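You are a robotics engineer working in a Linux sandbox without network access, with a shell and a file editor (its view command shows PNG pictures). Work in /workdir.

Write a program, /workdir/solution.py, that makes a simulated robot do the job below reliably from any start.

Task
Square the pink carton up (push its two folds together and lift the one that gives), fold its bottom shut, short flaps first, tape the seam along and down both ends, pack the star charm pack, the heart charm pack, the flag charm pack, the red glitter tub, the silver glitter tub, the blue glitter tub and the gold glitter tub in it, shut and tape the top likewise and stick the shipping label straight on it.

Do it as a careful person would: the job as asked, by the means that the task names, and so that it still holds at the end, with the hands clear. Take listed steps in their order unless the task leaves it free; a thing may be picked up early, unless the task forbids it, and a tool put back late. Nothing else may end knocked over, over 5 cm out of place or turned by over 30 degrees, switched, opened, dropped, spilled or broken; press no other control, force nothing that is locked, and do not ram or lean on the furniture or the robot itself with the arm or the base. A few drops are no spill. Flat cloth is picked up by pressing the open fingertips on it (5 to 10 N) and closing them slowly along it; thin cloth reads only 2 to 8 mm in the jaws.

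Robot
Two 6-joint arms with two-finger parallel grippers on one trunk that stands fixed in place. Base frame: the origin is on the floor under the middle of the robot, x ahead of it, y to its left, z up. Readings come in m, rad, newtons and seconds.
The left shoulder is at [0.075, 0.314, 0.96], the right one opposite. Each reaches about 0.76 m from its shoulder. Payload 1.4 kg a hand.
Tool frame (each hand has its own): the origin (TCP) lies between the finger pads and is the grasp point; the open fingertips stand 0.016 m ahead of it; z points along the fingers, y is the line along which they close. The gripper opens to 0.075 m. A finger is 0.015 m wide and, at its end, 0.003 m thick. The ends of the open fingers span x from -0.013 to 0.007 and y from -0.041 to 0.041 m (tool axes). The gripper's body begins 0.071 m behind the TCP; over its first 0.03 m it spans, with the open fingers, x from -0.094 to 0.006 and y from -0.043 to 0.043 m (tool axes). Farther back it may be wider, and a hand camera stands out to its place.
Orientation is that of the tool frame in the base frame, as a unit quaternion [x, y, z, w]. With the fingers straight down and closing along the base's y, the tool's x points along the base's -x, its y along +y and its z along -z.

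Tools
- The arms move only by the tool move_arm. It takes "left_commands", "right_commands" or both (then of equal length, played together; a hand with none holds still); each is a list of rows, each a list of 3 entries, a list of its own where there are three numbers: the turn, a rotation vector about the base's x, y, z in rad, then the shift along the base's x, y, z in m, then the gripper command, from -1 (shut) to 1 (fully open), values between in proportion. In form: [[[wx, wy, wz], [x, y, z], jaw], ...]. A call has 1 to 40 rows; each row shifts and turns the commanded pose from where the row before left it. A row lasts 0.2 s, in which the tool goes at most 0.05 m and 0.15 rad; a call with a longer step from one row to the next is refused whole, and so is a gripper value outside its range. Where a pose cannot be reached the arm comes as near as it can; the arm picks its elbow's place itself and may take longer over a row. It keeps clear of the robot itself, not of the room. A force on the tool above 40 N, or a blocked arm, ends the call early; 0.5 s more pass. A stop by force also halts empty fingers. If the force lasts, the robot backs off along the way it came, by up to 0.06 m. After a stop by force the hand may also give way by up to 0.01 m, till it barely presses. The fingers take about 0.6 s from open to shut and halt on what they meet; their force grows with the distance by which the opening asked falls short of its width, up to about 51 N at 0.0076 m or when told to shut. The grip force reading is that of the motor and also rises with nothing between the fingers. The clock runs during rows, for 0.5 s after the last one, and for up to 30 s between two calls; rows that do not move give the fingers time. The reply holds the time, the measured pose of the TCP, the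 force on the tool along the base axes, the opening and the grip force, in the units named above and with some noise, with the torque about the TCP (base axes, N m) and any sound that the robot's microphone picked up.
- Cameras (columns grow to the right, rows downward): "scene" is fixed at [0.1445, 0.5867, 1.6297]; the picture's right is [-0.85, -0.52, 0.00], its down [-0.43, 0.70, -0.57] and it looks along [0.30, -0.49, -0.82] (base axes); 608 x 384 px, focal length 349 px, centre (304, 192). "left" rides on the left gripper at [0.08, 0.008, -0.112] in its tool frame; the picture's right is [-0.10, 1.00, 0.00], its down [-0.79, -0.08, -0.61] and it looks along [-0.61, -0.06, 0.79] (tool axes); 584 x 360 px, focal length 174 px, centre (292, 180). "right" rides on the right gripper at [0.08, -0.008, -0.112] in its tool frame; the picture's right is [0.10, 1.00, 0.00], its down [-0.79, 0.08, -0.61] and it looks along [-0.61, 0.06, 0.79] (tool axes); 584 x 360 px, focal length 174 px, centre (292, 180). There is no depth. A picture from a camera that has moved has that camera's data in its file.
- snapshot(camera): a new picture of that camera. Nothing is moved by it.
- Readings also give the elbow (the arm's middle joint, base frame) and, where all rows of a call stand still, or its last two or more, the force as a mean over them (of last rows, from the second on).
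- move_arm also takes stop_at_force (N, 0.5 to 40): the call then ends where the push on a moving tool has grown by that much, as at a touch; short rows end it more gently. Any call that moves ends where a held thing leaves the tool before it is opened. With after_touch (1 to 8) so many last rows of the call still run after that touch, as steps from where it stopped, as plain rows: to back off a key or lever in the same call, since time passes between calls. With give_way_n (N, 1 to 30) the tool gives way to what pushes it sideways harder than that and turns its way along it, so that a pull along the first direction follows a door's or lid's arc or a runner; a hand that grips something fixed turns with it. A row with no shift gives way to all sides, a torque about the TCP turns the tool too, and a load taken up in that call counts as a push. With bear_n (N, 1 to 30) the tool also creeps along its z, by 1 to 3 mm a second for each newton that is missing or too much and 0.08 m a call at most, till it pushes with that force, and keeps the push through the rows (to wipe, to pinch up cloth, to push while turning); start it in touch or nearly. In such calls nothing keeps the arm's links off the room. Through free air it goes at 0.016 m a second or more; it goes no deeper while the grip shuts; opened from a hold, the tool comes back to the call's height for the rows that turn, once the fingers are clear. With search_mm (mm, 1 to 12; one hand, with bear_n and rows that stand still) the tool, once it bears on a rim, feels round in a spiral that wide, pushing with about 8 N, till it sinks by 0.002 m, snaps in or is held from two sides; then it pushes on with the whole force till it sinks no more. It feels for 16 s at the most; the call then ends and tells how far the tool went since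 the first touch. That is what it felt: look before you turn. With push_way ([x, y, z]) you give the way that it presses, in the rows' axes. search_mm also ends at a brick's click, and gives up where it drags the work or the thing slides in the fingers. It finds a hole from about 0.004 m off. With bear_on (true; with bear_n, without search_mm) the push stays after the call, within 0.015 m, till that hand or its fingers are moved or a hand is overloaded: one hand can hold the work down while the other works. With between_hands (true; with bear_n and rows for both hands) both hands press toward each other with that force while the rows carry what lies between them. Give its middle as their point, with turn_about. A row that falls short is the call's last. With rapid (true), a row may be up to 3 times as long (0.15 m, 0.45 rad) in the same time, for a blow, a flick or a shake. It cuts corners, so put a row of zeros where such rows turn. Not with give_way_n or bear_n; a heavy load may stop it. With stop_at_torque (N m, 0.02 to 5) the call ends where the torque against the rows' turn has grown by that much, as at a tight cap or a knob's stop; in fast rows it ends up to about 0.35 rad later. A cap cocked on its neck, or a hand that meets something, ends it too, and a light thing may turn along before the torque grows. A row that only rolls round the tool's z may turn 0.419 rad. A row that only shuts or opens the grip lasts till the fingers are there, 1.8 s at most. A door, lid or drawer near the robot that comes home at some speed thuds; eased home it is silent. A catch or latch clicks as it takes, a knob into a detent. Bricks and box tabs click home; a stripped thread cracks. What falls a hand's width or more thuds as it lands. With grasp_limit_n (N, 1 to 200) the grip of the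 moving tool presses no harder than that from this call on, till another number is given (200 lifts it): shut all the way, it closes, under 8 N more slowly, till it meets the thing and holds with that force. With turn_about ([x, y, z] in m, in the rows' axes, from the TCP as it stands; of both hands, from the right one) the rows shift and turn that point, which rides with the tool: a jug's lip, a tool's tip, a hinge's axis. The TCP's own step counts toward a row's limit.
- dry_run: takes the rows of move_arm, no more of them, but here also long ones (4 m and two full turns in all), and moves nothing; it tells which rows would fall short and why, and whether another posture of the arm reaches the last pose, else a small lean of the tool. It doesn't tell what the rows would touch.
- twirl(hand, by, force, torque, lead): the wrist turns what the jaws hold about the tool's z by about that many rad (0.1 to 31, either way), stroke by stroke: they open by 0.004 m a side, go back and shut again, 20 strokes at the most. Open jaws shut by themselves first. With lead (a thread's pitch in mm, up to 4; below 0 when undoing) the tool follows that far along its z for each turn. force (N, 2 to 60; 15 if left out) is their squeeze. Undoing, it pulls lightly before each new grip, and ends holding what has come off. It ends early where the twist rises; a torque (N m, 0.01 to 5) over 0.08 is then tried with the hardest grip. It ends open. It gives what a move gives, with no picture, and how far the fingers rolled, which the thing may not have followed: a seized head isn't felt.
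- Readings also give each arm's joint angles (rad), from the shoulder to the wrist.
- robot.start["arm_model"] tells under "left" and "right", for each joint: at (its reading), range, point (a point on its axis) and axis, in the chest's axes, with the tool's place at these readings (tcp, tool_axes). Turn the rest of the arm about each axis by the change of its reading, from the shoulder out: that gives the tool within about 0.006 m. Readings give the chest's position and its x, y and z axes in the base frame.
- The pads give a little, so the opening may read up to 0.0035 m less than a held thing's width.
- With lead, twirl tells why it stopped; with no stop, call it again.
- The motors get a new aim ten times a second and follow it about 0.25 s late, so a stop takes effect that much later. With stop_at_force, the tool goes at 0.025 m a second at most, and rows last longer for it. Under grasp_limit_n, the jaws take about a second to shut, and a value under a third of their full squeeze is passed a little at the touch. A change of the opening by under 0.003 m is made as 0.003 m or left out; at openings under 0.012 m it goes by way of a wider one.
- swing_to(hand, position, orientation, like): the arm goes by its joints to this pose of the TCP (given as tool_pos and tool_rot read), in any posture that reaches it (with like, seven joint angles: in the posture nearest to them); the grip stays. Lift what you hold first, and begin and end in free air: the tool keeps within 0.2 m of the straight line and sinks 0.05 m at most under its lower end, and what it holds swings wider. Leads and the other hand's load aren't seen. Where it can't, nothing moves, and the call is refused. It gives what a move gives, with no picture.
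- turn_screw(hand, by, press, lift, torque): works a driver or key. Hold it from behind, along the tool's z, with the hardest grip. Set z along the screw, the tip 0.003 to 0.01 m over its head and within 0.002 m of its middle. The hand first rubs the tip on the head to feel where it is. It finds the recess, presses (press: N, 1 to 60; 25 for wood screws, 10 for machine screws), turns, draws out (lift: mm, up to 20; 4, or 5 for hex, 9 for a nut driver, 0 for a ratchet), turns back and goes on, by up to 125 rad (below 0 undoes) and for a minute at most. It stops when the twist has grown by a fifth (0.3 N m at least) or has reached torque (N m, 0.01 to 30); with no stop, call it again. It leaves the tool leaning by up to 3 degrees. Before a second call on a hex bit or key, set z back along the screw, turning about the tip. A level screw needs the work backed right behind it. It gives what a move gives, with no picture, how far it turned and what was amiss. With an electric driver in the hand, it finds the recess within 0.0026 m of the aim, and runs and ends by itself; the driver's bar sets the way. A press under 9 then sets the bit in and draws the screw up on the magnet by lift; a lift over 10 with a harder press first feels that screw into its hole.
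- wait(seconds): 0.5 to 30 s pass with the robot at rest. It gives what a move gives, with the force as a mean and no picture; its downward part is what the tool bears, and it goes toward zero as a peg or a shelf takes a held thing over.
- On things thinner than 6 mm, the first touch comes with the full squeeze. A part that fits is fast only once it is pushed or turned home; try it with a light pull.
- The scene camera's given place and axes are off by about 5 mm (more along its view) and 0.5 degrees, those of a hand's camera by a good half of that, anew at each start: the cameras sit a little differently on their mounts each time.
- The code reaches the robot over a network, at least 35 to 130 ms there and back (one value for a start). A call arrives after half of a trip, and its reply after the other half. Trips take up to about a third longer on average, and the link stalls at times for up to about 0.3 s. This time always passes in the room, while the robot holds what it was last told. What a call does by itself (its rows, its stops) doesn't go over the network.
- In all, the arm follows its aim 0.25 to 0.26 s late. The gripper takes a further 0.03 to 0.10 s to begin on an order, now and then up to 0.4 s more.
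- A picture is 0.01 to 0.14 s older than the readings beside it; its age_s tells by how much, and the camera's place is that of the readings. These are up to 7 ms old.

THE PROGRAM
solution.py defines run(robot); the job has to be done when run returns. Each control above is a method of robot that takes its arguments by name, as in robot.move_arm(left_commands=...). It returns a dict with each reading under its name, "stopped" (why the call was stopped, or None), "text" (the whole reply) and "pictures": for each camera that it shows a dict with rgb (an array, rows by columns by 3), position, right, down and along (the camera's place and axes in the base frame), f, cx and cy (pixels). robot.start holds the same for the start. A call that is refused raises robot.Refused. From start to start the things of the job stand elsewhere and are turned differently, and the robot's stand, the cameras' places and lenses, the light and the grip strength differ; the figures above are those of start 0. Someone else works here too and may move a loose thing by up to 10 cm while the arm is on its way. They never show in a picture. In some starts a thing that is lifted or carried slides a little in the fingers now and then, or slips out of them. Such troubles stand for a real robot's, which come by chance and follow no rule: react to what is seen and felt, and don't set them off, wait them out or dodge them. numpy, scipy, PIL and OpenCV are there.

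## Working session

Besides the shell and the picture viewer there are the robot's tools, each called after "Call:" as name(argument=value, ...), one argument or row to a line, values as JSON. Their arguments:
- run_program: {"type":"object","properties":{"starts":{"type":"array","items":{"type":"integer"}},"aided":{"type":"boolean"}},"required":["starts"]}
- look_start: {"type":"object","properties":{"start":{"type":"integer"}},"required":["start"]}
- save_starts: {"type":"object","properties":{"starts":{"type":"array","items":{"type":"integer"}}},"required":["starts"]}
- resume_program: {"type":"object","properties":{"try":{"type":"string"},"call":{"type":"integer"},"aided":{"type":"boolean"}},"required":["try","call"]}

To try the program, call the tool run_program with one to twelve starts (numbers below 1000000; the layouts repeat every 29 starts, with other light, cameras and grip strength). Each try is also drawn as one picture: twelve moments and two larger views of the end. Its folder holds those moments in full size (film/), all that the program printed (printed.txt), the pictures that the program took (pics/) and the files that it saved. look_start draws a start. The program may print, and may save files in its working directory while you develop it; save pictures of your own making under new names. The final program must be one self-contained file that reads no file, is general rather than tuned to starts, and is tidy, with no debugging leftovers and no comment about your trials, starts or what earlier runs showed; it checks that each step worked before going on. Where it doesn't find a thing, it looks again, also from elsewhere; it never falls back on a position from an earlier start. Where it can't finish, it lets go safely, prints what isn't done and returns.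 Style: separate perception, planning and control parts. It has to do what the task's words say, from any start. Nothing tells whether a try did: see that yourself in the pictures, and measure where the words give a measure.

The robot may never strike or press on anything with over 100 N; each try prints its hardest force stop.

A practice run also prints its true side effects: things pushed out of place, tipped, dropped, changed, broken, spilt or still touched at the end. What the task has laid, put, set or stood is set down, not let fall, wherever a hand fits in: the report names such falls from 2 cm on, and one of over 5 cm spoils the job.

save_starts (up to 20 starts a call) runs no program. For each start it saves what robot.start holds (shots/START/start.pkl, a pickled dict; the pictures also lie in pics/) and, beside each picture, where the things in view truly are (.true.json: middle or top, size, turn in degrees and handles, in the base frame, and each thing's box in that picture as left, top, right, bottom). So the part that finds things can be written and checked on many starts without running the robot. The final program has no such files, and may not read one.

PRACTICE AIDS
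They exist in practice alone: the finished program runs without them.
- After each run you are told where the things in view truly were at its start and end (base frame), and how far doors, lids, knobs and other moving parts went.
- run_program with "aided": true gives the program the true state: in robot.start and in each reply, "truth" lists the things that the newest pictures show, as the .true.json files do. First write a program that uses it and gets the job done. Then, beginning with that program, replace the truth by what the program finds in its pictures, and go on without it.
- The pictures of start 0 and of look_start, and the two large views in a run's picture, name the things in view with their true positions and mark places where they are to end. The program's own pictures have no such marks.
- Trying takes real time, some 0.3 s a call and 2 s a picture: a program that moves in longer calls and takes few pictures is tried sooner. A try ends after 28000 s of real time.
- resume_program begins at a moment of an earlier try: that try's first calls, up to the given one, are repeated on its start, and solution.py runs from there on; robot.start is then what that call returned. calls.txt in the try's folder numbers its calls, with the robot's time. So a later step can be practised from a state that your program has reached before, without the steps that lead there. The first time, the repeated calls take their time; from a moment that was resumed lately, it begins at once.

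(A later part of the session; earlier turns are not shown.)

```bash
cd /workdir && cat prog/a_geometry.py prog/b_things.py
```

```text
"""Squares up a flat carton, tapes its bottom, packs it, tapes its top and labels it, with two soft arms."""
import copy
import itertools
import re
from dataclasses import dataclass, replace

import cv2
import numpy as np

# ---------------------------------------------------------------------------------------------------------------------
# Geometry and kinematics. Lengths are in metres; angles are in degrees, except joint values and rotation vectors.
# ---------------------------------------------------------------------------------------------------------------------

HANDS = ("left", "right")
SIDE = {"left": 1.0, "right": -1.0}
OTHER = {"left": "right", "right": "left"}
X, Y, Z = np.eye(3)
DOWN = np.diag([-1.0, 1.0, -1.0])
TABLE = 0.74


def vec(*values):
    return np.array(values, float)


def unit(v):
    return np.asarray(v, float) / np.linalg.norm(v)


def sin(angle):
    return np.sin(np.radians(angle))


def cos(angle):
    return np.cos(np.radians(angle))


def bearing(v):
    return np.degrees(np.arctan2(v[1], v[0]))


def wrap(angle, period=360.0):
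    return (angle + period / 2) % period - period / 2


def matrix(turn):
    return cv2.Rodrigues(np.asarray(turn, float))[0]


def rot(axis, angle):
    return matrix(np.asarray(axis, float) * np.radians(angle))


def rotvec(R):
    skew = vec(R[2, 1] - R[1, 2], R[0, 2] - R[2, 0], R[1, 0] - R[0, 1]) / 2
    return skew if np.trace(R) > 2.9999 else cv2.Rodrigues(np.ascontiguousarray(R))[0].ravel()


def frame(p=(0, 0, 0), R=None):
    T = np.eye(4)
    T[:3, 3] = p
    if R is not None:
        T[:3, :3] = R
    return T


def twist(values):
    """The small displacement given by a shift and a rotation vector."""
    return frame(values[:3], matrix(values[3:]))


def upright(place, yaw, height=TABLE):
    return frame((place[0], place[1], height), rot(Z, yaw))


def inv(T):
    return frame(-T[:3, :3].T @ T[:3, 3], T[:3, :3].T)


def apply(T, points):
    return np.asarray(points, float) @ T[:3, :3].T + T[:3, 3]


def shifted(T, shift):
    return frame(T[:3, 3] + shift, T[:3, :3])


def backed(T, distance):
    """A tool's pose drawn back along its own z."""
    return shifted(T, -distance * T[:3, 2])


def axes(z, x=None, y=None):
    """The orientation with its z exactly and its x or y as nearly as given."""
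    z = unit(z)
    x = np.cross(y, z) if x is None else np.asarray(x, float)
    x = unit(x - np.dot(x, z) * z)
    return np.column_stack([x, np.cross(z, x), z])


def pointing(yaw=0.0, pitch=0.0, roll=0.0, spin=0.0):
    """A tool's orientation: pitched forward from straight down, leant to the left by roll, turned to a yaw."""
    return rot(Z, yaw) @ rot(Y, -pitch) @ rot(X, roll) @ DOWN @ rot(Z, spin)


def blend(A, B, s):
    return frame(A[:3, 3] + s * (B[:3, 3] - A[:3, 3]), matrix(s * rotvec(B[:3, :3] @ A[:3, :3].T)) @ A[:3, :3])


def gap(A, B):
    """Distance and angle (rad) between two poses."""
    return np.linalg.norm(B[:3, 3] - A[:3, 3]), np.linalg.norm(rotvec(B[:3, :3] @ A[:3, :3].T))


def block(low, high):
    return np.array(list(itertools.product(*zip(low, high))), float)


def drum(centre, radius, low, high, corners=24):
    around = np.linspace(0, 360, corners, endpoint=False)
    return np.array([(centre[0] + radius * cos(a), centre[1] + radius * sin(a), z) for z in (low, high) for a in around])


class Arm:
    """Closed-form kinematics of one arm; joint values as the robot reads them, without the fixed third."""

    LOW = vec(-2.583, -1.536, 0.035, -1.536, 0.035, -2.059)
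    HIGH = vec(3.019, 2.059, 3.054, 1.536, 3.107, 2.059)
    UPPER, FORE, FORE_TILT = 0.264, np.hypot(0.245, 0.06), np.arctan2(0.06, 0.245)
    WRIST, TCP = 0.074, vec(0.044, 0.0, 0.1663)
    STIFFNESS = vec(320, 320, 320, 16, 14, 10.5)
    FLEX = vec(0, 0, 0, 0.009, 0.011, 0.018)
    EFFORT = vec(7, 7, 7, 2.2, 1.8, 0.8)
    AHEAD = np.array([[0.0, 0, 1], [0, 1, 0], [-1, 0, 0]])

    def __init__(self, hand):
        self.sign = -SIDE[hand]
        self.base = vec(0.06, 0.3 * SIDE[hand], 0.96)

    def links(self, q):
        """Shoulder, elbow, wrist pitch and wrist centre points, and the tool's pose."""
        R = matrix(Z * self.sign * q[0])
        shoulder = self.base + R @ (0.02 * X)
        R = R @ matrix(Y * q[1])
        elbow = shoulder + R @ (self.UPPER * Z)
        R = R @ matrix(Y * (q[2] - np.pi / 2))
        pitch = elbow + R @ vec(0.245, 0, 0.06)
        R = R @ matrix(Y * q[3])
        centre = pitch + R @ (self.WRIST * X)
        R = R @ matrix(Z * self.sign * (np.pi / 2 - q[4])) @ matrix(X * self.sign * q[5]) @ self.AHEAD
        return shoulder, elbow, pitch, centre, frame(centre + R @ self.TCP, R)

    def pose(self, q):
        return self.links(q)[-1]

    def jacobian(self, q):
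        shoulder, elbow, pitch, centre, T = self.links(q)
        level = vec(-np.sin(self.sign * q[0]), np.cos(q[0]), 0)
        wrist = np.cross(level, unit(centre - pitch))
        pivots = np.array([self.base, shoulder, elbow, pitch, centre, centre])
        turns = np.array([self.sign * Z, level, level, level, self.sign * wrist, self.sign * T[:3, 2]])
        return np.hstack([np.cross(turns, T[:3, 3] - pivots), turns]).T

    def torques(self, q, point, force):
        """The joint torques of a force at a point of the tool."""
        return self.jacobian(q).T @ np.r_[force, np.cross(self.pose(q)[:3, :3] @ point, force)]

    def sag(self, q):
        """How far the wrist bends under the hand's own weight, unseen by the motors."""
        return self.FLEX * self.torques(q, vec(-0.03, 0, -0.09), -9.5 * Z)

    def solve(self, T):
        """Joint values for a pose and the least room (rad) they have to their ends; negative if out of reach."""
        R = T[:3, :3]
        w = T[:3, 3] - R @ self.TCP - self.base
        heading = np.arctan2(w[1], w[0])
        M = matrix(-heading * Z) @ R @ self.AHEAD.T
        pitch = np.arctan2(-M[2, 0], M[0, 0])
        yaw = np.arcsin(min(1.0, max(-1.0, M[1, 0])))
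        roll = np.arctan2(-M[1, 2], M[1, 1])
        if pitch < -np.pi / 2:
            pitch += 2 * np.pi
        r = np.hypot(w[0], w[1]) - 0.02 - self.WRIST * np.cos(pitch)
        h = w[2] + self.WRIST * np.sin(pitch)
        cosine = (r * r + h * h - self.UPPER ** 2 - self.FORE ** 2) / (2 * self.UPPER * self.FORE)
        bend = np.arccos(min(1.0, max(-1.0, cosine)))
        q2 = np.arctan2(r, h) - np.arctan2(self.FORE * np.sin(bend), self.UPPER + self.FORE * np.cos(bend))
        q3 = bend + self.FORE_TILT
        q = vec(self.sign * heading, q2, q3, pitch - q2 - q3 + np.pi / 2, np.pi / 2 - self.sign * yaw, self.sign * roll)
        room = min((q - self.LOW).min(), (self.HIGH - q).min(), bend - 0.1)
        return q, (room if cosine < 1 else 0.9 - cosine)

    def displaced(self, T, change):
        """The pose that the tool has when the joints differ by this much from those that give T."""
        q = self.solve(T)[0]
        return self.pose(q + change) @ inv(self.pose(q)) @ T


ARMS = {hand: Arm(hand) for hand in HANDS}


@dataclass
class Bias:
    """How the truth differs from an arm's readings: joint offsets, a shift, and the camera's place on the tool."""

    arm: Arm
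    mount: np.ndarray
    offsets: np.ndarray
    shift: np.ndarray

    def true(self, read, change=0.0):
        q = self.arm.solve(read)[0]
        return shifted(self.arm.displaced(read, self.offsets + self.arm.sag(q) + change), self.shift)

    def read(self, true, change=0.0):
        T = shifted(true, -self.shift)
        return self.arm.displaced(T, change - self.offsets - self.arm.sag(self.arm.solve(T)[0]))
from a_geometry import *

# ---------------------------------------------------------------------------------------------------------------------
# Models of the robot's hands and of the things of the job
# ---------------------------------------------------------------------------------------------------------------------

TIP = vec(0.0, 0.0, 0.016)
TIP_CORNERS = block((-0.008, -0.003, 0.016), (0.007, 0.003, 0.016))[::2]
HAND_BALLS = np.array([(-0.035, 0.0, -0.052, 0.036), (-0.044, 0.0, -0.1, 0.052), (-0.044, 0.0, -0.14, 0.045),
                       (0.03, 0.0, -0.125, 0.022), (0.085, 0.0, -0.12, 0.028)])
FINGER_BALLS = np.array([(-0.002, 0.002, 0.009, 0.008), (-0.008, 0.005, -0.008, 0.014), (-0.02, 0.006, -0.03, 0.023)])


def balls(hand, q, opening, load=()):
    """Spheres (x, y, z, radius) that wrap a forearm, its hand and what it carries."""
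    _, elbow, pitch, centre, T = ARMS[hand].links(q)
    fingers = [(FINGER_BALLS + [0, opening / 2, 0, 0]) * [1, side, 1, 1] for side in (1, -1)]
    local = np.vstack([HAND_BALLS, *fingers, np.reshape(load, (-1, 4))])
    arm = [[*(elbow + s * (pitch - elbow)), 0.045] for s in np.linspace(0, 1, 5)] + [[*centre, 0.045]]
    return np.vstack([np.column_stack([apply(T, local[:, :3]), local[:, 3]]), arm])


def finger_parts(opening):
    """The two fingers as a camera sees them, each in two convex pieces, in the tool's frame."""
    def section(depth, thickness):
        return block((-0.008 - 0.93 * depth, 0.0006, 0.016 - depth), (0.004, thickness, 0.016 - depth))[::2]

    tip, middle, root = section(0, 0.003), section(0.025, 0.0077), section(0.062, 0.023)
    return [(np.vstack(ends) + Y * opening / 2) * [1, side, 1] for side in (1, -1) for ends in ((tip, middle), (middle, root))]


def hand_parts(opening):
    roots = [block((-0.07, opening / 2, -0.072), (0.0, opening / 2 + 0.024, -0.046)) * [1, side, 1] for side in (1, -1)]
    body = [block((-0.094, -0.05, -0.095), (-0.004, 0.05, -0.062)), block((-0.075, -0.03, -0.15), (-0.01, 0.03, -0.09))]
    return finger_parts(opening) + roots + body


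class Solid:
    """A box-shaped obstacle between two corners given in a frame."""

    def __init__(self, T, low, high):
        self.pose, self.back, self.low, self.high = T, inv(T), np.array(low, float), np.array(high, float)

    def corners(self):
        return apply(self.pose, block(self.low, self.high))

    def distance(self, points):
        p = apply(self.back, points)
        beyond = np.maximum(self.low - p, p - self.high)
        return np.linalg.norm(np.maximum(beyond, 0), axis=-1) + np.minimum(beyond.max(-1), 0)


LONG, SHORT, WALL, FLAP, BOARD, SLOT = 0.22, 0.15, 0.102, 0.076, 0.0037, 0.003
SIDES = ("left", "right", "near", "far")


@dataclass(frozen=True)
class Carton:
    """The carton. Its frame lies in the rim of the end being worked on, x along the long walls, z out of that end.

    Standing, that end is up and `place` is under its middle; lying, it faces the robot at a yaw of -90 and `place`
    is the middle of the lower wall. `lean` is how far the short walls are from square, nearly 90 when it is flat.
    """

    place: tuple
    yaw: float
    lean: float = 0.0
    standing: bool = True
    floored: bool = False
    flaps: tuple = (0.0, 0.0, 0.0, 0.0)

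    def folded(self, **angles):
        return replace(self, flaps=tuple(angles.get(side, angle) for side, angle in zip(SIDES, self.flaps)))

    def angle(self, side):
        return self.flaps[SIDES.index(side)]

    def across(self):
        return vec(sin(self.lean), cos(self.lean), 0)

    def depth(self):
        return WALL + (BOARD / 2 if self.floored else FLAP)

    def frame(self):
        if self.standing:
            return upright(self.place, self.yaw, TABLE + self.depth())
        lower = upright(self.place, self.yaw, TABLE + BOARD) @ frame(R=rot(X, 90))
        return lower @ frame(self.across() * SHORT / 2 + Z * WALL / 2)

    def hinge(self, side):
        """The frame of a wall's upper hinge in the carton's own: y out of the wall, z along the open flap."""
        sign = 1 if side in ("left", "far") else -1
        if side in ("left", "right"):
            return frame(sign * (self.across() * SHORT / 2 + BOARD / 2 * Y), axes(Z, y=sign * Y))
        normal = sign * np.cross(self.across(), Z)
        return frame(sign * LONG / 2 * X + BOARD / 2 * normal - 0.004 * Z, axes(Z, y=normal))

    def flap(self, side, angle=None):
        """The frame of a flap folded inward by an angle: y out of its outer face, z from its hinge to its edge."""
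        return self.frame() @ self.hinge(side) @ frame(R=rot(X, self.angle(side) if angle is None else angle))

    def parts(self):
        """The corners of the walls, of the flaps at the working end and of those at the other, four of each."""
        walls, upper, lower, whole = [], [], [], self.frame()
        for side, angle in zip(SIDES, self.flaps):
            hinge = whole @ self.hinge(side)
            half, height = (LONG / 2, WALL) if side in ("left", "right") else (SHORT / 2, WALL - 0.008)
            flap = block((SLOT - half, -BOARD / 2, 0), (half - SLOT, BOARD / 2, FLAP))
            walls.append(apply(hinge, block((-half, -BOARD / 2, -height), (half, BOARD / 2, 0))))
            upper.append(apply(hinge @ frame(R=rot(X, angle)), flap))
            lower.append(apply(hinge @ frame(-height * Z, rot(X, 90 if self.floored else 180)), flap))
        return walls + upper + lower

    def upper_face(self):
        """The faces that are up while the carton lies flat."""
        return [part[[2, 3, 6, 7]] for part in self.parts()[::2]]

    def solid(self):
        points = apply(inv(self.frame()), np.vstack(self.parts()))
        return Solid(self.frame(), points.min(0), points.max(0))


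def disc(u, v):
    return np.hypot(u, v)


def square(u, v):
    return np.maximum(abs(u), abs(v))


def oblong(u, v):
    return np.maximum(abs(u) - 0.015, abs(v))


@dataclass(frozen=True)
class Kind:
    """A thing that is known by its top: its height, half its width, and rings (from, to, colour) round its middle."""

    name: str
    height: float
    half: float
    shape: object
    zones: tuple
    symmetry: float = 0.0


def pack(name, ground, emblem):
    zones = (-1, 0.008, emblem), (0.018, 0.0235, ground), (0.0235, 0.0265, "edge"), (0.027, 0.032, "not " + ground)
    return Kind(name + " charm pack", 0.026, 0.025, square, zones, 90.0)


def tub(name, lid):
    zones = (0.009, 0.015, lid), (0.017, 0.02, "pale"), (0.019, 0.022, "edge"), (0.023, 0.028, "not pale")
    return Kind(name + " glitter tub", 0.036, 0.02, disc, zones + ((0.021, 0.026, "not " + lid),))


GOODS = (pack("star", "teal", "pale"), pack("heart", "cream", "red"), pack("flag", "charcoal", "red"),
         tub("red", "red"), tub("silver", "white"), tub("blue", "blue"), tub("gold", "yellow"))
LABEL = Kind("shipping label", 0.075, 0.045, oblong,
             ((-1, 0.022, "pale"), (0.025, 0.029, "white"), (0.0285, 0.0315, "edge"), (0.032, 0.038, "not pale")), 180.0)
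ROLL = Kind("tape roll", 0.053, 0.051, disc, ((0.01, 0.027, "blue"), (0.036, 0.048, "orange"), (0.049, 0.053, "edge")))


@dataclass(frozen=True)
class Thing:
    kind: Kind
    place: np.ndarray
    yaw: float = 0.0

    def solid(self):
        half = self.kind.half
        return Solid(upright(self.place, self.yaw), (-half, -half, 0), (half, half, self.kind.height))


def feeder(label):
    """The box that holds the label out toward the robot, and the label's free end."""
    T = upright(label.place, wrap(label.yaw, 180))
    return [Solid(T, (-0.022, -0.06, 0), (0.1, 0.06, LABEL.height)), Solid(T, (-0.046, -0.031, 0.068), (0, 0.031, 0.08))]


class Gun:
    """The tape gun in its own frame: x from the handle toward the roller, z along the roll's axis, up as it lies."""

    HEIGHT, WEIGHT, WIDTH = TABLE + 0.029, 3.6, 0.023
    HUB, ROLLER, BALANCE, HANDLE_Y = vec(0.036, 0.0115, 0), vec(0.1435, -0.0525, 0), vec(0.03, 0, 0), -0.017
    BALLS = np.array([(0.036, 0.0115, 0, 0.058), (0.135, -0.045, 0, 0.034), (0.09, -0.02, 0, 0.04),
                      *[(x, -0.017, 0, 0.02) for x in (-0.05, -0.08, -0.11, -0.14)]])
    ROLL = drum(HUB, 0.052, -0.0245, 0.0245)
    HANDLE = np.vstack([block((-0.153, -0.017 - y, -z), (-0.028, -0.017 + y, z)) for y, z in ((0.011, 0.01), (0.005, 0.016))])

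    @classmethod
    def parts(cls, G):
        return {"orange": [apply(G, cls.ROLL)], "blue": [apply(G, cls.HANDLE)]}

    @classmethod
    def spheres(cls, G):
        return np.column_stack([apply(G, cls.BALLS[:, :3]), cls.BALLS[:, 3]])

    @staticmethod
    def solids(G):
        return [Solid(G, (-0.016, -0.04, -0.029), (0.088, 0.063, 0.029)), Solid(G, (0.08, -0.063, -0.029), (0.154, 0, 0.029)),
                Solid(G, (-0.153, -0.029, -0.029), (0.0, -0.005, 0.017))]
```

```bash
cd /workdir && cat prog/f_poses.py
```

```text
from e_routes import *

# ---------------------------------------------------------------------------------------------------------------------
# Planning: where the hands look from, and where things are put
# ---------------------------------------------------------------------------------------------------------------------

REST = {hand: frame((0.3, 0.42 * SIDE[hand], 0.98), pointing(0, 20)) for hand in HANDS}
# Joint values that show the flat carton under widely different turns of each wrist joint.
CALIBRATION = {"left": [(0.72, -0.03, 2.58, -0.67, 1.26, -1.58), (0.38, -0.25, 2.28, 0.17, 0.86, -0.66),
                        (0.14, 0.72, 1.28, 1.02, 0.6, 0.34), (1.02, 0.94, 1.03, 0.26, 1.57, 1.59),
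                        (0.5, 0.13, 2.58, -0.6, 1.26, 1.69), (1.03, 0.69, 0.9, 1.17, 2.18, 0.06),
                        (1.14, 1.27, 0.67, 0.06, 2.15, -0.92)],
               "right": [(-0.32, 0.02, 2.58, -0.75, 1.69, -1.56), (-0.66, 0.07, 2.07, 0.48, 1.0, -0.82),
                         (-0.91, 0.63, 1.66, 0.93, 0.44, -0.46), (-0.12, 0.66, 1.41, 1.22, 1.03, 0.39),
                         (1.06, 0.61, 1.61, 0.93, 2.56, -0.74), (0.86, 0.36, 1.88, 0.77, 2.56, 1.1),
                         (0.6, 0.0, 2.57, -0.64, 1.84, 1.56)]}
OVER_GOODS = [frame((x, 0.12, z), pointing(0, pitch)) for x, z, pitch in ((0.32, 0.92, 0), (0.46, 0.92, 12), (0.56, 0.93, 26))]
OVER_GUN = [frame((x, -0.56, 0.95), pointing(-20, pitch)) for x, pitch in ((0.36, 8), (0.5, 24))]
UNSURVEYED = FURNITURE + [Solid(frame(), (0.2, -1, 0), (1, 1, 0.83)), Solid(frame(), (0.6, -0.6, 0), (1, 0.1, 1.05))]
HOVER = 0.07 * Z


@dataclass
class Scene:
    """What is known of the table. `goods` holds what is still to be packed; `gun` is None while it is in the hand."""

    carton: Carton
    goods: dict
    gun: np.ndarray
    label: Thing
    front: float
    clutter: list

    def solids(self, *without):
        """All obstacles but the named ones."""
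        named = {"table": [TABLE_TOP], "carton": [self.carton.solid()], "gun": [] if self.gun is None else Gun.solids(self.gun)}
        named.update((kind, [thing.solid()]) for kind, thing in self.goods.items())
        return STAND + self.clutter + [solid for name in named if name not in without for solid in named[name]]

    def bench(self):
        """The place, within reach of both hands, at which the carton is worked on."""
        return vec(np.clip(self.front + 0.145, 0.42, 0.5), -0.165)

    def working_room(self):
        """What the carton sweeps as it is turned round and over."""
        return [Solid(upright(self.bench(), 0), (-x, -y, 0), (x, y, 0.2)) for x, y in ((0.15, 0.13), (0.09, 0.165))]


def room(hand, *poses):
    return min(ARMS[hand].solve(T)[1] for T in poses)


def spheres_at(hand, T, opening, load=()):
    return balls(hand, ARMS[hand].solve(T)[0], opening, load)


def swept(hand, poses, opening):
    """Boxes round those parts of a hand that come down among the things on the table."""
    low = [ball for T in poses for ball in spheres_at(hand, T, opening) if ball[2] - ball[3] < TABLE + 0.075]
    return [Solid(frame(ball[:3]), -ball[3] - vec(0, 0, 0.012), (ball[3], ball[3], 0.1)) for ball in low]


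def merit(hand, poses, solids, opening, enough=0.012):
    """How comfortable poses are: 1 when they are well within reach and clear of the solids, under 0 when they are not."""
    reach = room(hand, *poses) / 0.25 - 0.2
    if reach < 0:
        return reach - 10
    free = min(clearance(spheres_at(hand, T, opening), solids) for T in poses) / enough + 0.4
    return min(reach, 1) * min(free, 1) if free > 0 else free


def eye(target, distance, R):
    """The pose in which a hand's camera sees a point from a distance, clear of its own fingers."""
    return frame(np.asarray(target) - R @ (vec(0.08, 0, -0.112) + distance * vec(-sin(12), 0, cos(12))), R)


def vantage(hand, carton, solids):
    """A pose from which a hand sees the whole carton from its own side."""
    target = np.vstack(carton.parts()).mean(0)
    options = [eye(target, distance, pointing(-SIDE[hand] * yaw, pitch))
               for distance in (0.38, 0.42, 0.34) for pitch in (35, 45, 25) for yaw in (60, 50, 70, 40)]
    return max(options, key=lambda T: merit(hand, [T], solids, 0.075, 0.06))


def opening_for(thing):
    return min(2 * thing.kind.half + 0.024, 0.075)


def hover(T):
    """Above a grasp, and for a slanting one somewhat nearer."""
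    return shifted(T, HOVER - 0.02 * T[:3, 2] * [1, 1, 0])


def comfort(hand, thing, T, solids):
    return merit(hand, [T, hover(T)], solids, opening_for(thing))


def best_grasp(hand, thing, solids):
    """The most comfortable way to take a thing from above by two opposite sides, and its merit.

    Far things are taken with the hand slanting, nearer than by their middle, and if need be a little askew.
    """
    yaws = sorted(wrap(thing.yaw + np.arange(0, 360, thing.kind.symmetry or 15)), key=lambda yaw: abs(yaw + 25 * SIDE[hand]))
    best = -np.inf, None
    for pitch, askew, worth in ((12, 0, 1), (0, 0, 1), (24, 0, 1), (-15, 0, 1), (36, 0, 0.95), (44, 0, 0.9), (50, 0, 0.8),
                                (50, 12, 0.5), (50, -12, 0.5)):
        short = (thing.kind.half - 0.016) * (pitch > 45)
        for yaw in yaws:
            if best[0] < worth:
                T = upright(thing.place, yaw + askew) @ frame((-short, 0, 0.0225), pointing(0, pitch))
                value = comfort(hand, thing, T, solids)
                best = max(best, (min(value, value * worth), T), key=lambda option: option[0])
    return best[::-1]


def best_release(hand, thing, grasp, places, solids, fits):
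    """Where among the places a thing held in a grasp is best set down: the thing as it then stands, and the pose."""
    held, best = inv(upright(thing.place, thing.yaw)) @ grasp, (0.0, None, None)
    for rank, place in enumerate(places):
        worth = 1 - 0.5 * rank / len(places)
        for turn in (0, 20, -20, 40, -40, 60, -60):
            there, T = Thing(thing.kind, place, thing.yaw + turn), upright(place, thing.yaw + turn) @ held
            if best[0] < worth and (value := worth * comfort(hand, there, T, solids)) > best[0]:
                best = max(best, (value * fits(there), there, T), key=lambda option: option[0])
    return best[1:]


def footprint(thing):
    return np.array([[*thing.place, TABLE + 0.02, thing.kind.half * (1.3 if thing.kind.symmetry else 1)]])


def free_places(thing, scene, wanted, keep_out):
    """Places on the table with room round them, from the nearest to the one wanted on."""
    places = grid((scene.front + 0.055, -0.1), (scene.front + 0.37, 0.45), TABLE + 0.02, 0.015).reshape(-1, 3)
    size = footprint(thing)[0, 3]
    free = np.min([solid.distance(places) for solid in scene.solids("table", thing.kind)], 0) - size
    allowed = np.min([solid.distance(places) for solid in keep_out], 0) > size + 0.008
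    cost = np.linalg.norm(places[:, :2] - wanted, axis=1) + 10 * (0.03 - free).clip(0)
    return [places[k, :2] for k in np.argsort(cost) if allowed[k] and free[k] > 0.01][:60]


def gun_grip(way):
    """The tool in the gun's frame: for carrying with a given pitch, or for taping with the camera over the roll."""
    return frame((-0.055, Gun.HANDLE_Y, -0.006), pointing(180, -28) if way == "taping" else pointing(0, way))


def gun_merit(G, way, scene):
    T = G @ gun_grip(way)
    return merit("right", [T, hover(T)], scene.solids("table", "gun"), 0.06)


def gun_berth(scene, way, taping, keep_out):
    """A place to which the gun can be carried in a grip, out of the way, and if asked for, be taken up for taping."""
    solids, best = scene.solids("table", "gun") + keep_out, (0.1, None)
    dispenser = Solid(upright((scene.front + 0.27, scene.gun[1, 3] - 0.15), 0), (0, -1, 0), (1, 0, 0.1))
    for x, y, yaw in itertools.product(np.arange(0.03, 0.2, 0.02), np.arange(-0.8, -0.42, 0.02), range(-10, 60, 5)):
        G = upright((scene.front + x, y), yaw, Gun.HEIGHT) @ inv(frame(gun_grip(0)[:3, 3] * [1, 1, 0]))
        if room("right", G @ gun_grip("taping" if taping else way)) > 0.2:
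            value = min(clearance(Gun.spheres(G), solids + [dispenser]) / 0.03, 1 - 0.3 * gap(G, scene.gun)[0])
            if value > best[0]:
                value *= min(gun_merit(G, grip, scene) for grip in (way, "taping")[:1 + taping])
                best = (value, G) if value > best[0] else best
    return best[1]


# ---------------------------------------------------------------------------------------------------------------------
# Planning: the hands on the carton
# ---------------------------------------------------------------------------------------------------------------------


def fingertip(p, R, at=(0.0, 0.0)):
    """The pose that brings a point of the fingertips' end to p."""
    return frame(p, R) @ frame(-TIP - vec(*at, 0))


def touching(p, normal, R):
    """The pose in which the shut fingertips touch a surface at p."""
    return fingertip(p - min((TIP_CORNERS - TIP) @ R.T @ normal) * normal, R)


class Folds:
    """Poses at the two folds of the lying carton, by y and z across it; the right fingers cradle theirs as it rises."""

    LEFT, RIGHT, CRADLE, ARM = LONG / 2 + 0.002, -LONG / 2 - SHORT - 0.002, 0.05, SHORT + 0.002

    def __init__(self, carton):
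        self.frame = upright(carton.place, carton.yaw + 90)
        self.across, self.hinge = self.frame[:3, 1], vec(-LONG / 2, 0.003)
        self.x, self.pitch, self.ease = np.interp(carton.place[0], [0.35, 0.5], [0.03, -0.02]), 20.0, 0.0
        while self.pitch < 40 and room("left", shifted(self.left(), HOVER)) < 0.25:
            self.pitch += 2
        while self.ease < 1.2 and room("right", shifted(self.right(), HOVER), self.lifting(60)[0]) < 0.12:
            self.ease += 0.1

    def left(self):
        """The left fingertip on the table beside its fold."""
        return self.frame @ fingertip((self.x, self.LEFT + 0.01, 0), pointing(15, self.pitch, -38), (0.007, -0.003))

    def right(self, y=RIGHT - 0.012, z=0.005, angle=0.0):
        """The corner of the right hand's lower finger at a point: to begin with, as high as the notch in the fold."""
        risen = ramp(angle, 25, 75)
        R = pointing((12 - 8 * self.ease) * (1 - risen), 25 + 2 * self.ease - 10 * risen * (1 - self.ease), self.roll(angle))
        return self.frame @ fingertip((self.x, y, z), R, (-0.008, -self.CRADLE / 2))

    def roll(self, angle):
        return np.interp(angle, [20, 60, 90, 145], vec(35, 45, 45, 20) - self.ease * vec(9, 7, 0, 0))

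    def room(self):
        """What the two hands take up beside the folds."""
        return swept("left", [self.left(), shifted(self.left(), 0.02 * self.across)], 0) + \
            swept("right", [self.right(), shifted(self.right(), -0.02 * self.across)], self.CRADLE)

    def feel(self, T):
        """Takes the place of the hinge from the pose in which the right finger touches its fold."""
        fold = apply(inv(self.frame) @ T, TIP + [-0.008, -self.CRADLE / 2, 0])[1:]
        self.hinge = fold + self.ARM * vec(cos(2), -sin(2))

    def lifting(self, angle, out=0.0):
        """The right hand's pose and push when its wall stands at an angle to the table."""
        fold = self.hinge + self.ARM * vec(-cos(angle), sin(angle))
        risen, roll = ramp(angle, 25, 75), self.roll(angle)
        depth = risen * self.CRADLE / 2 / np.tan(np.radians(max(angle, 90) / 2)) - out
        p = fold + depth * vec(sin(roll), -cos(roll)) - ramp(angle, 60, 90) * self.CRADLE / 2 * vec(cos(roll), sin(roll))
        way = unit(vec(0, *(self.hinge + [LONG, 0] - fold)) if angle <= 100 else vec(0, 0.3, -1))
        return self.right(*p, angle), self.frame[:3, :3] @ way * np.interp(angle, [12, 30, 60, 100, 110], [20, 10, 4, 4, 6])


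FLAP_GRIP = frame((-0.055, 0, 0), axes(X, y=-Z))


def upper_flap_grip(carton):
    """Poses in which the right hand takes the near flap of the lying carton's upper wall and bends it up."""
    edge = apply(carton.flap("left"), (0, 0, FLAP))
    R = rot(Z, carton.yaw + 90) @ rot(Y, 50) @ FLAP_GRIP[:3, :3]
    around = frame(edge + 0.018 * R[:, 2] - 0.02 * R[:, 1], R)
    return backed(around, 0.06), around, frame(edge + 0.02 * R[:, 2] + rot(Z, carton.yaw + 90) @ vec(0.012, 0, 0.05), R)


def standing_grip(carton, flare, inward, rise):
    """The hand on that same flap, now the standing carton's right one."""
    hinge = carton.frame() @ frame((0, inward - SHORT / 2 - BOARD / 2, 0.003 + rise))
    return hinge @ frame(R=rot(Z, -90) @ rot(Y, 90 + flare)) @ FLAP_GRIP


def partway(carton, goal, s):
    return replace(carton, place=carton.place + s * (goal.place - carton.place), yaw=carton.yaw + s * (goal.yaw - carton.yaw))


def hinge_axes(carton, side):
    """A wall's outward normal, and the direction along it that leads away from the robot."""
    F = carton.flap(side, 0)
    return F[:3, 1], F[:3, 0] * np.sign(F[0, 0])


def on_flap(carton, side, angle, R, reach, along, out=0.0):
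    """The shut fingertips on a flap's outer face, so far from its hinge and so far along it."""
    F = carton.flap(side, angle)
    return touching(apply(F, (0, BOARD / 2 + out, reach)) + along * hinge_axes(carton, side)[1], F[:3, 1], R)


def ramping(carton, side, angle, out=0.0):
    """The sloping flank of the right hand's shut fingers on the edge of a short flap: it bears down on it steeply."""
    normal, along = hinge_axes(carton, side)
    R = axes(-Z + 0.36 * (along + normal), x=normal - 0.25 * along * (side == "near"))
    F, flank = carton.flap(side, angle), R @ vec(-sin(43), 0, -cos(43))
    up = flank / np.linalg.norm(flank - (flank @ along) * along) if flank @ F[:3, 1] < 0 else F[:3, 2]
    lift = BOARD / 2 + out + max(0, -0.015 * R[:, 0] @ F[:3, 1])
    return fingertip(apply(F, (0, lift, FLAP - 0.001)) - 0.011 * up, R, (-0.008, 0))


def overbending(carton, hand, angle, out=0.0):
    """A hand's shut fingertips on the short flap at its own side; the hand leans further where it has far to reach."""
    side, lean, forward, offset = ("near", 0.65, 0.53, 0.025) if hand == "left" else ("far", 0.47, 0.32, 0.01)
    normal, along = hinge_axes(carton, side)
    for ease in np.arange(0, 0.5, 0.02):
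        R = axes(-Z - (lean + ease * ramp(angle, 130, 70)) * normal + (forward + ease) * along,
                 x=normal - 0.3 * along * (hand == "left"))
        T = on_flap(carton, side, angle, R, 0.065, offset, out)
        if room(hand, T) > 0.25:
            break
    return T


def between_flaps(carton, height, across=-0.028, lean=22):
    """The right hand's fingertips in the gap between the short flaps, opening toward them."""
    return carton.frame() @ fingertip((0, across, height), axes(vec(0, sin(lean), -cos(lean)), x=-Y))


def flap_grip(carton, angle, back=0.0):
    """The left hand gripping the long flap at its side by the near end."""
    F, along = carton.flap("left", angle), carton.frame()[:3, 0]
    z = sin(55) * along - cos(55) * F[:3, 2]
    return frame(apply(F, 0.05 * Z) - 0.085 * along - back * z, axes(z, x=-along))


def flap_push(carton, side, angle):
    """The force that holds a long flap at an angle against the spring of its crease."""
    return -carton.flap(side, angle)[:3, 1] * max(0.0, 0.113 * angle + 1.2)


def pressing(carton, side, angle, along, out=0.0):
    """A hand's shut fingertips on the long flap at its own side."""
    if side == "left":
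        R = pointing(carton.yaw - 18, np.interp(angle, [35, 90], [52, 40]))
    else:
        R = pointing(carton.yaw + 15, 20, np.interp(angle, [0, 90], [42, 35]))
    return on_flap(carton, side, angle, R, np.interp(angle, [40, 90], [0.063, 0.058]), along, out)


def astride(carton, along, height=0.0):
    """The left hand's open fingertips on both long flaps of the shut end."""
    return carton.frame() @ fingertip((along, 0, BOARD / 2 + height), pointing(-12, 37), (0.007, 0))
```

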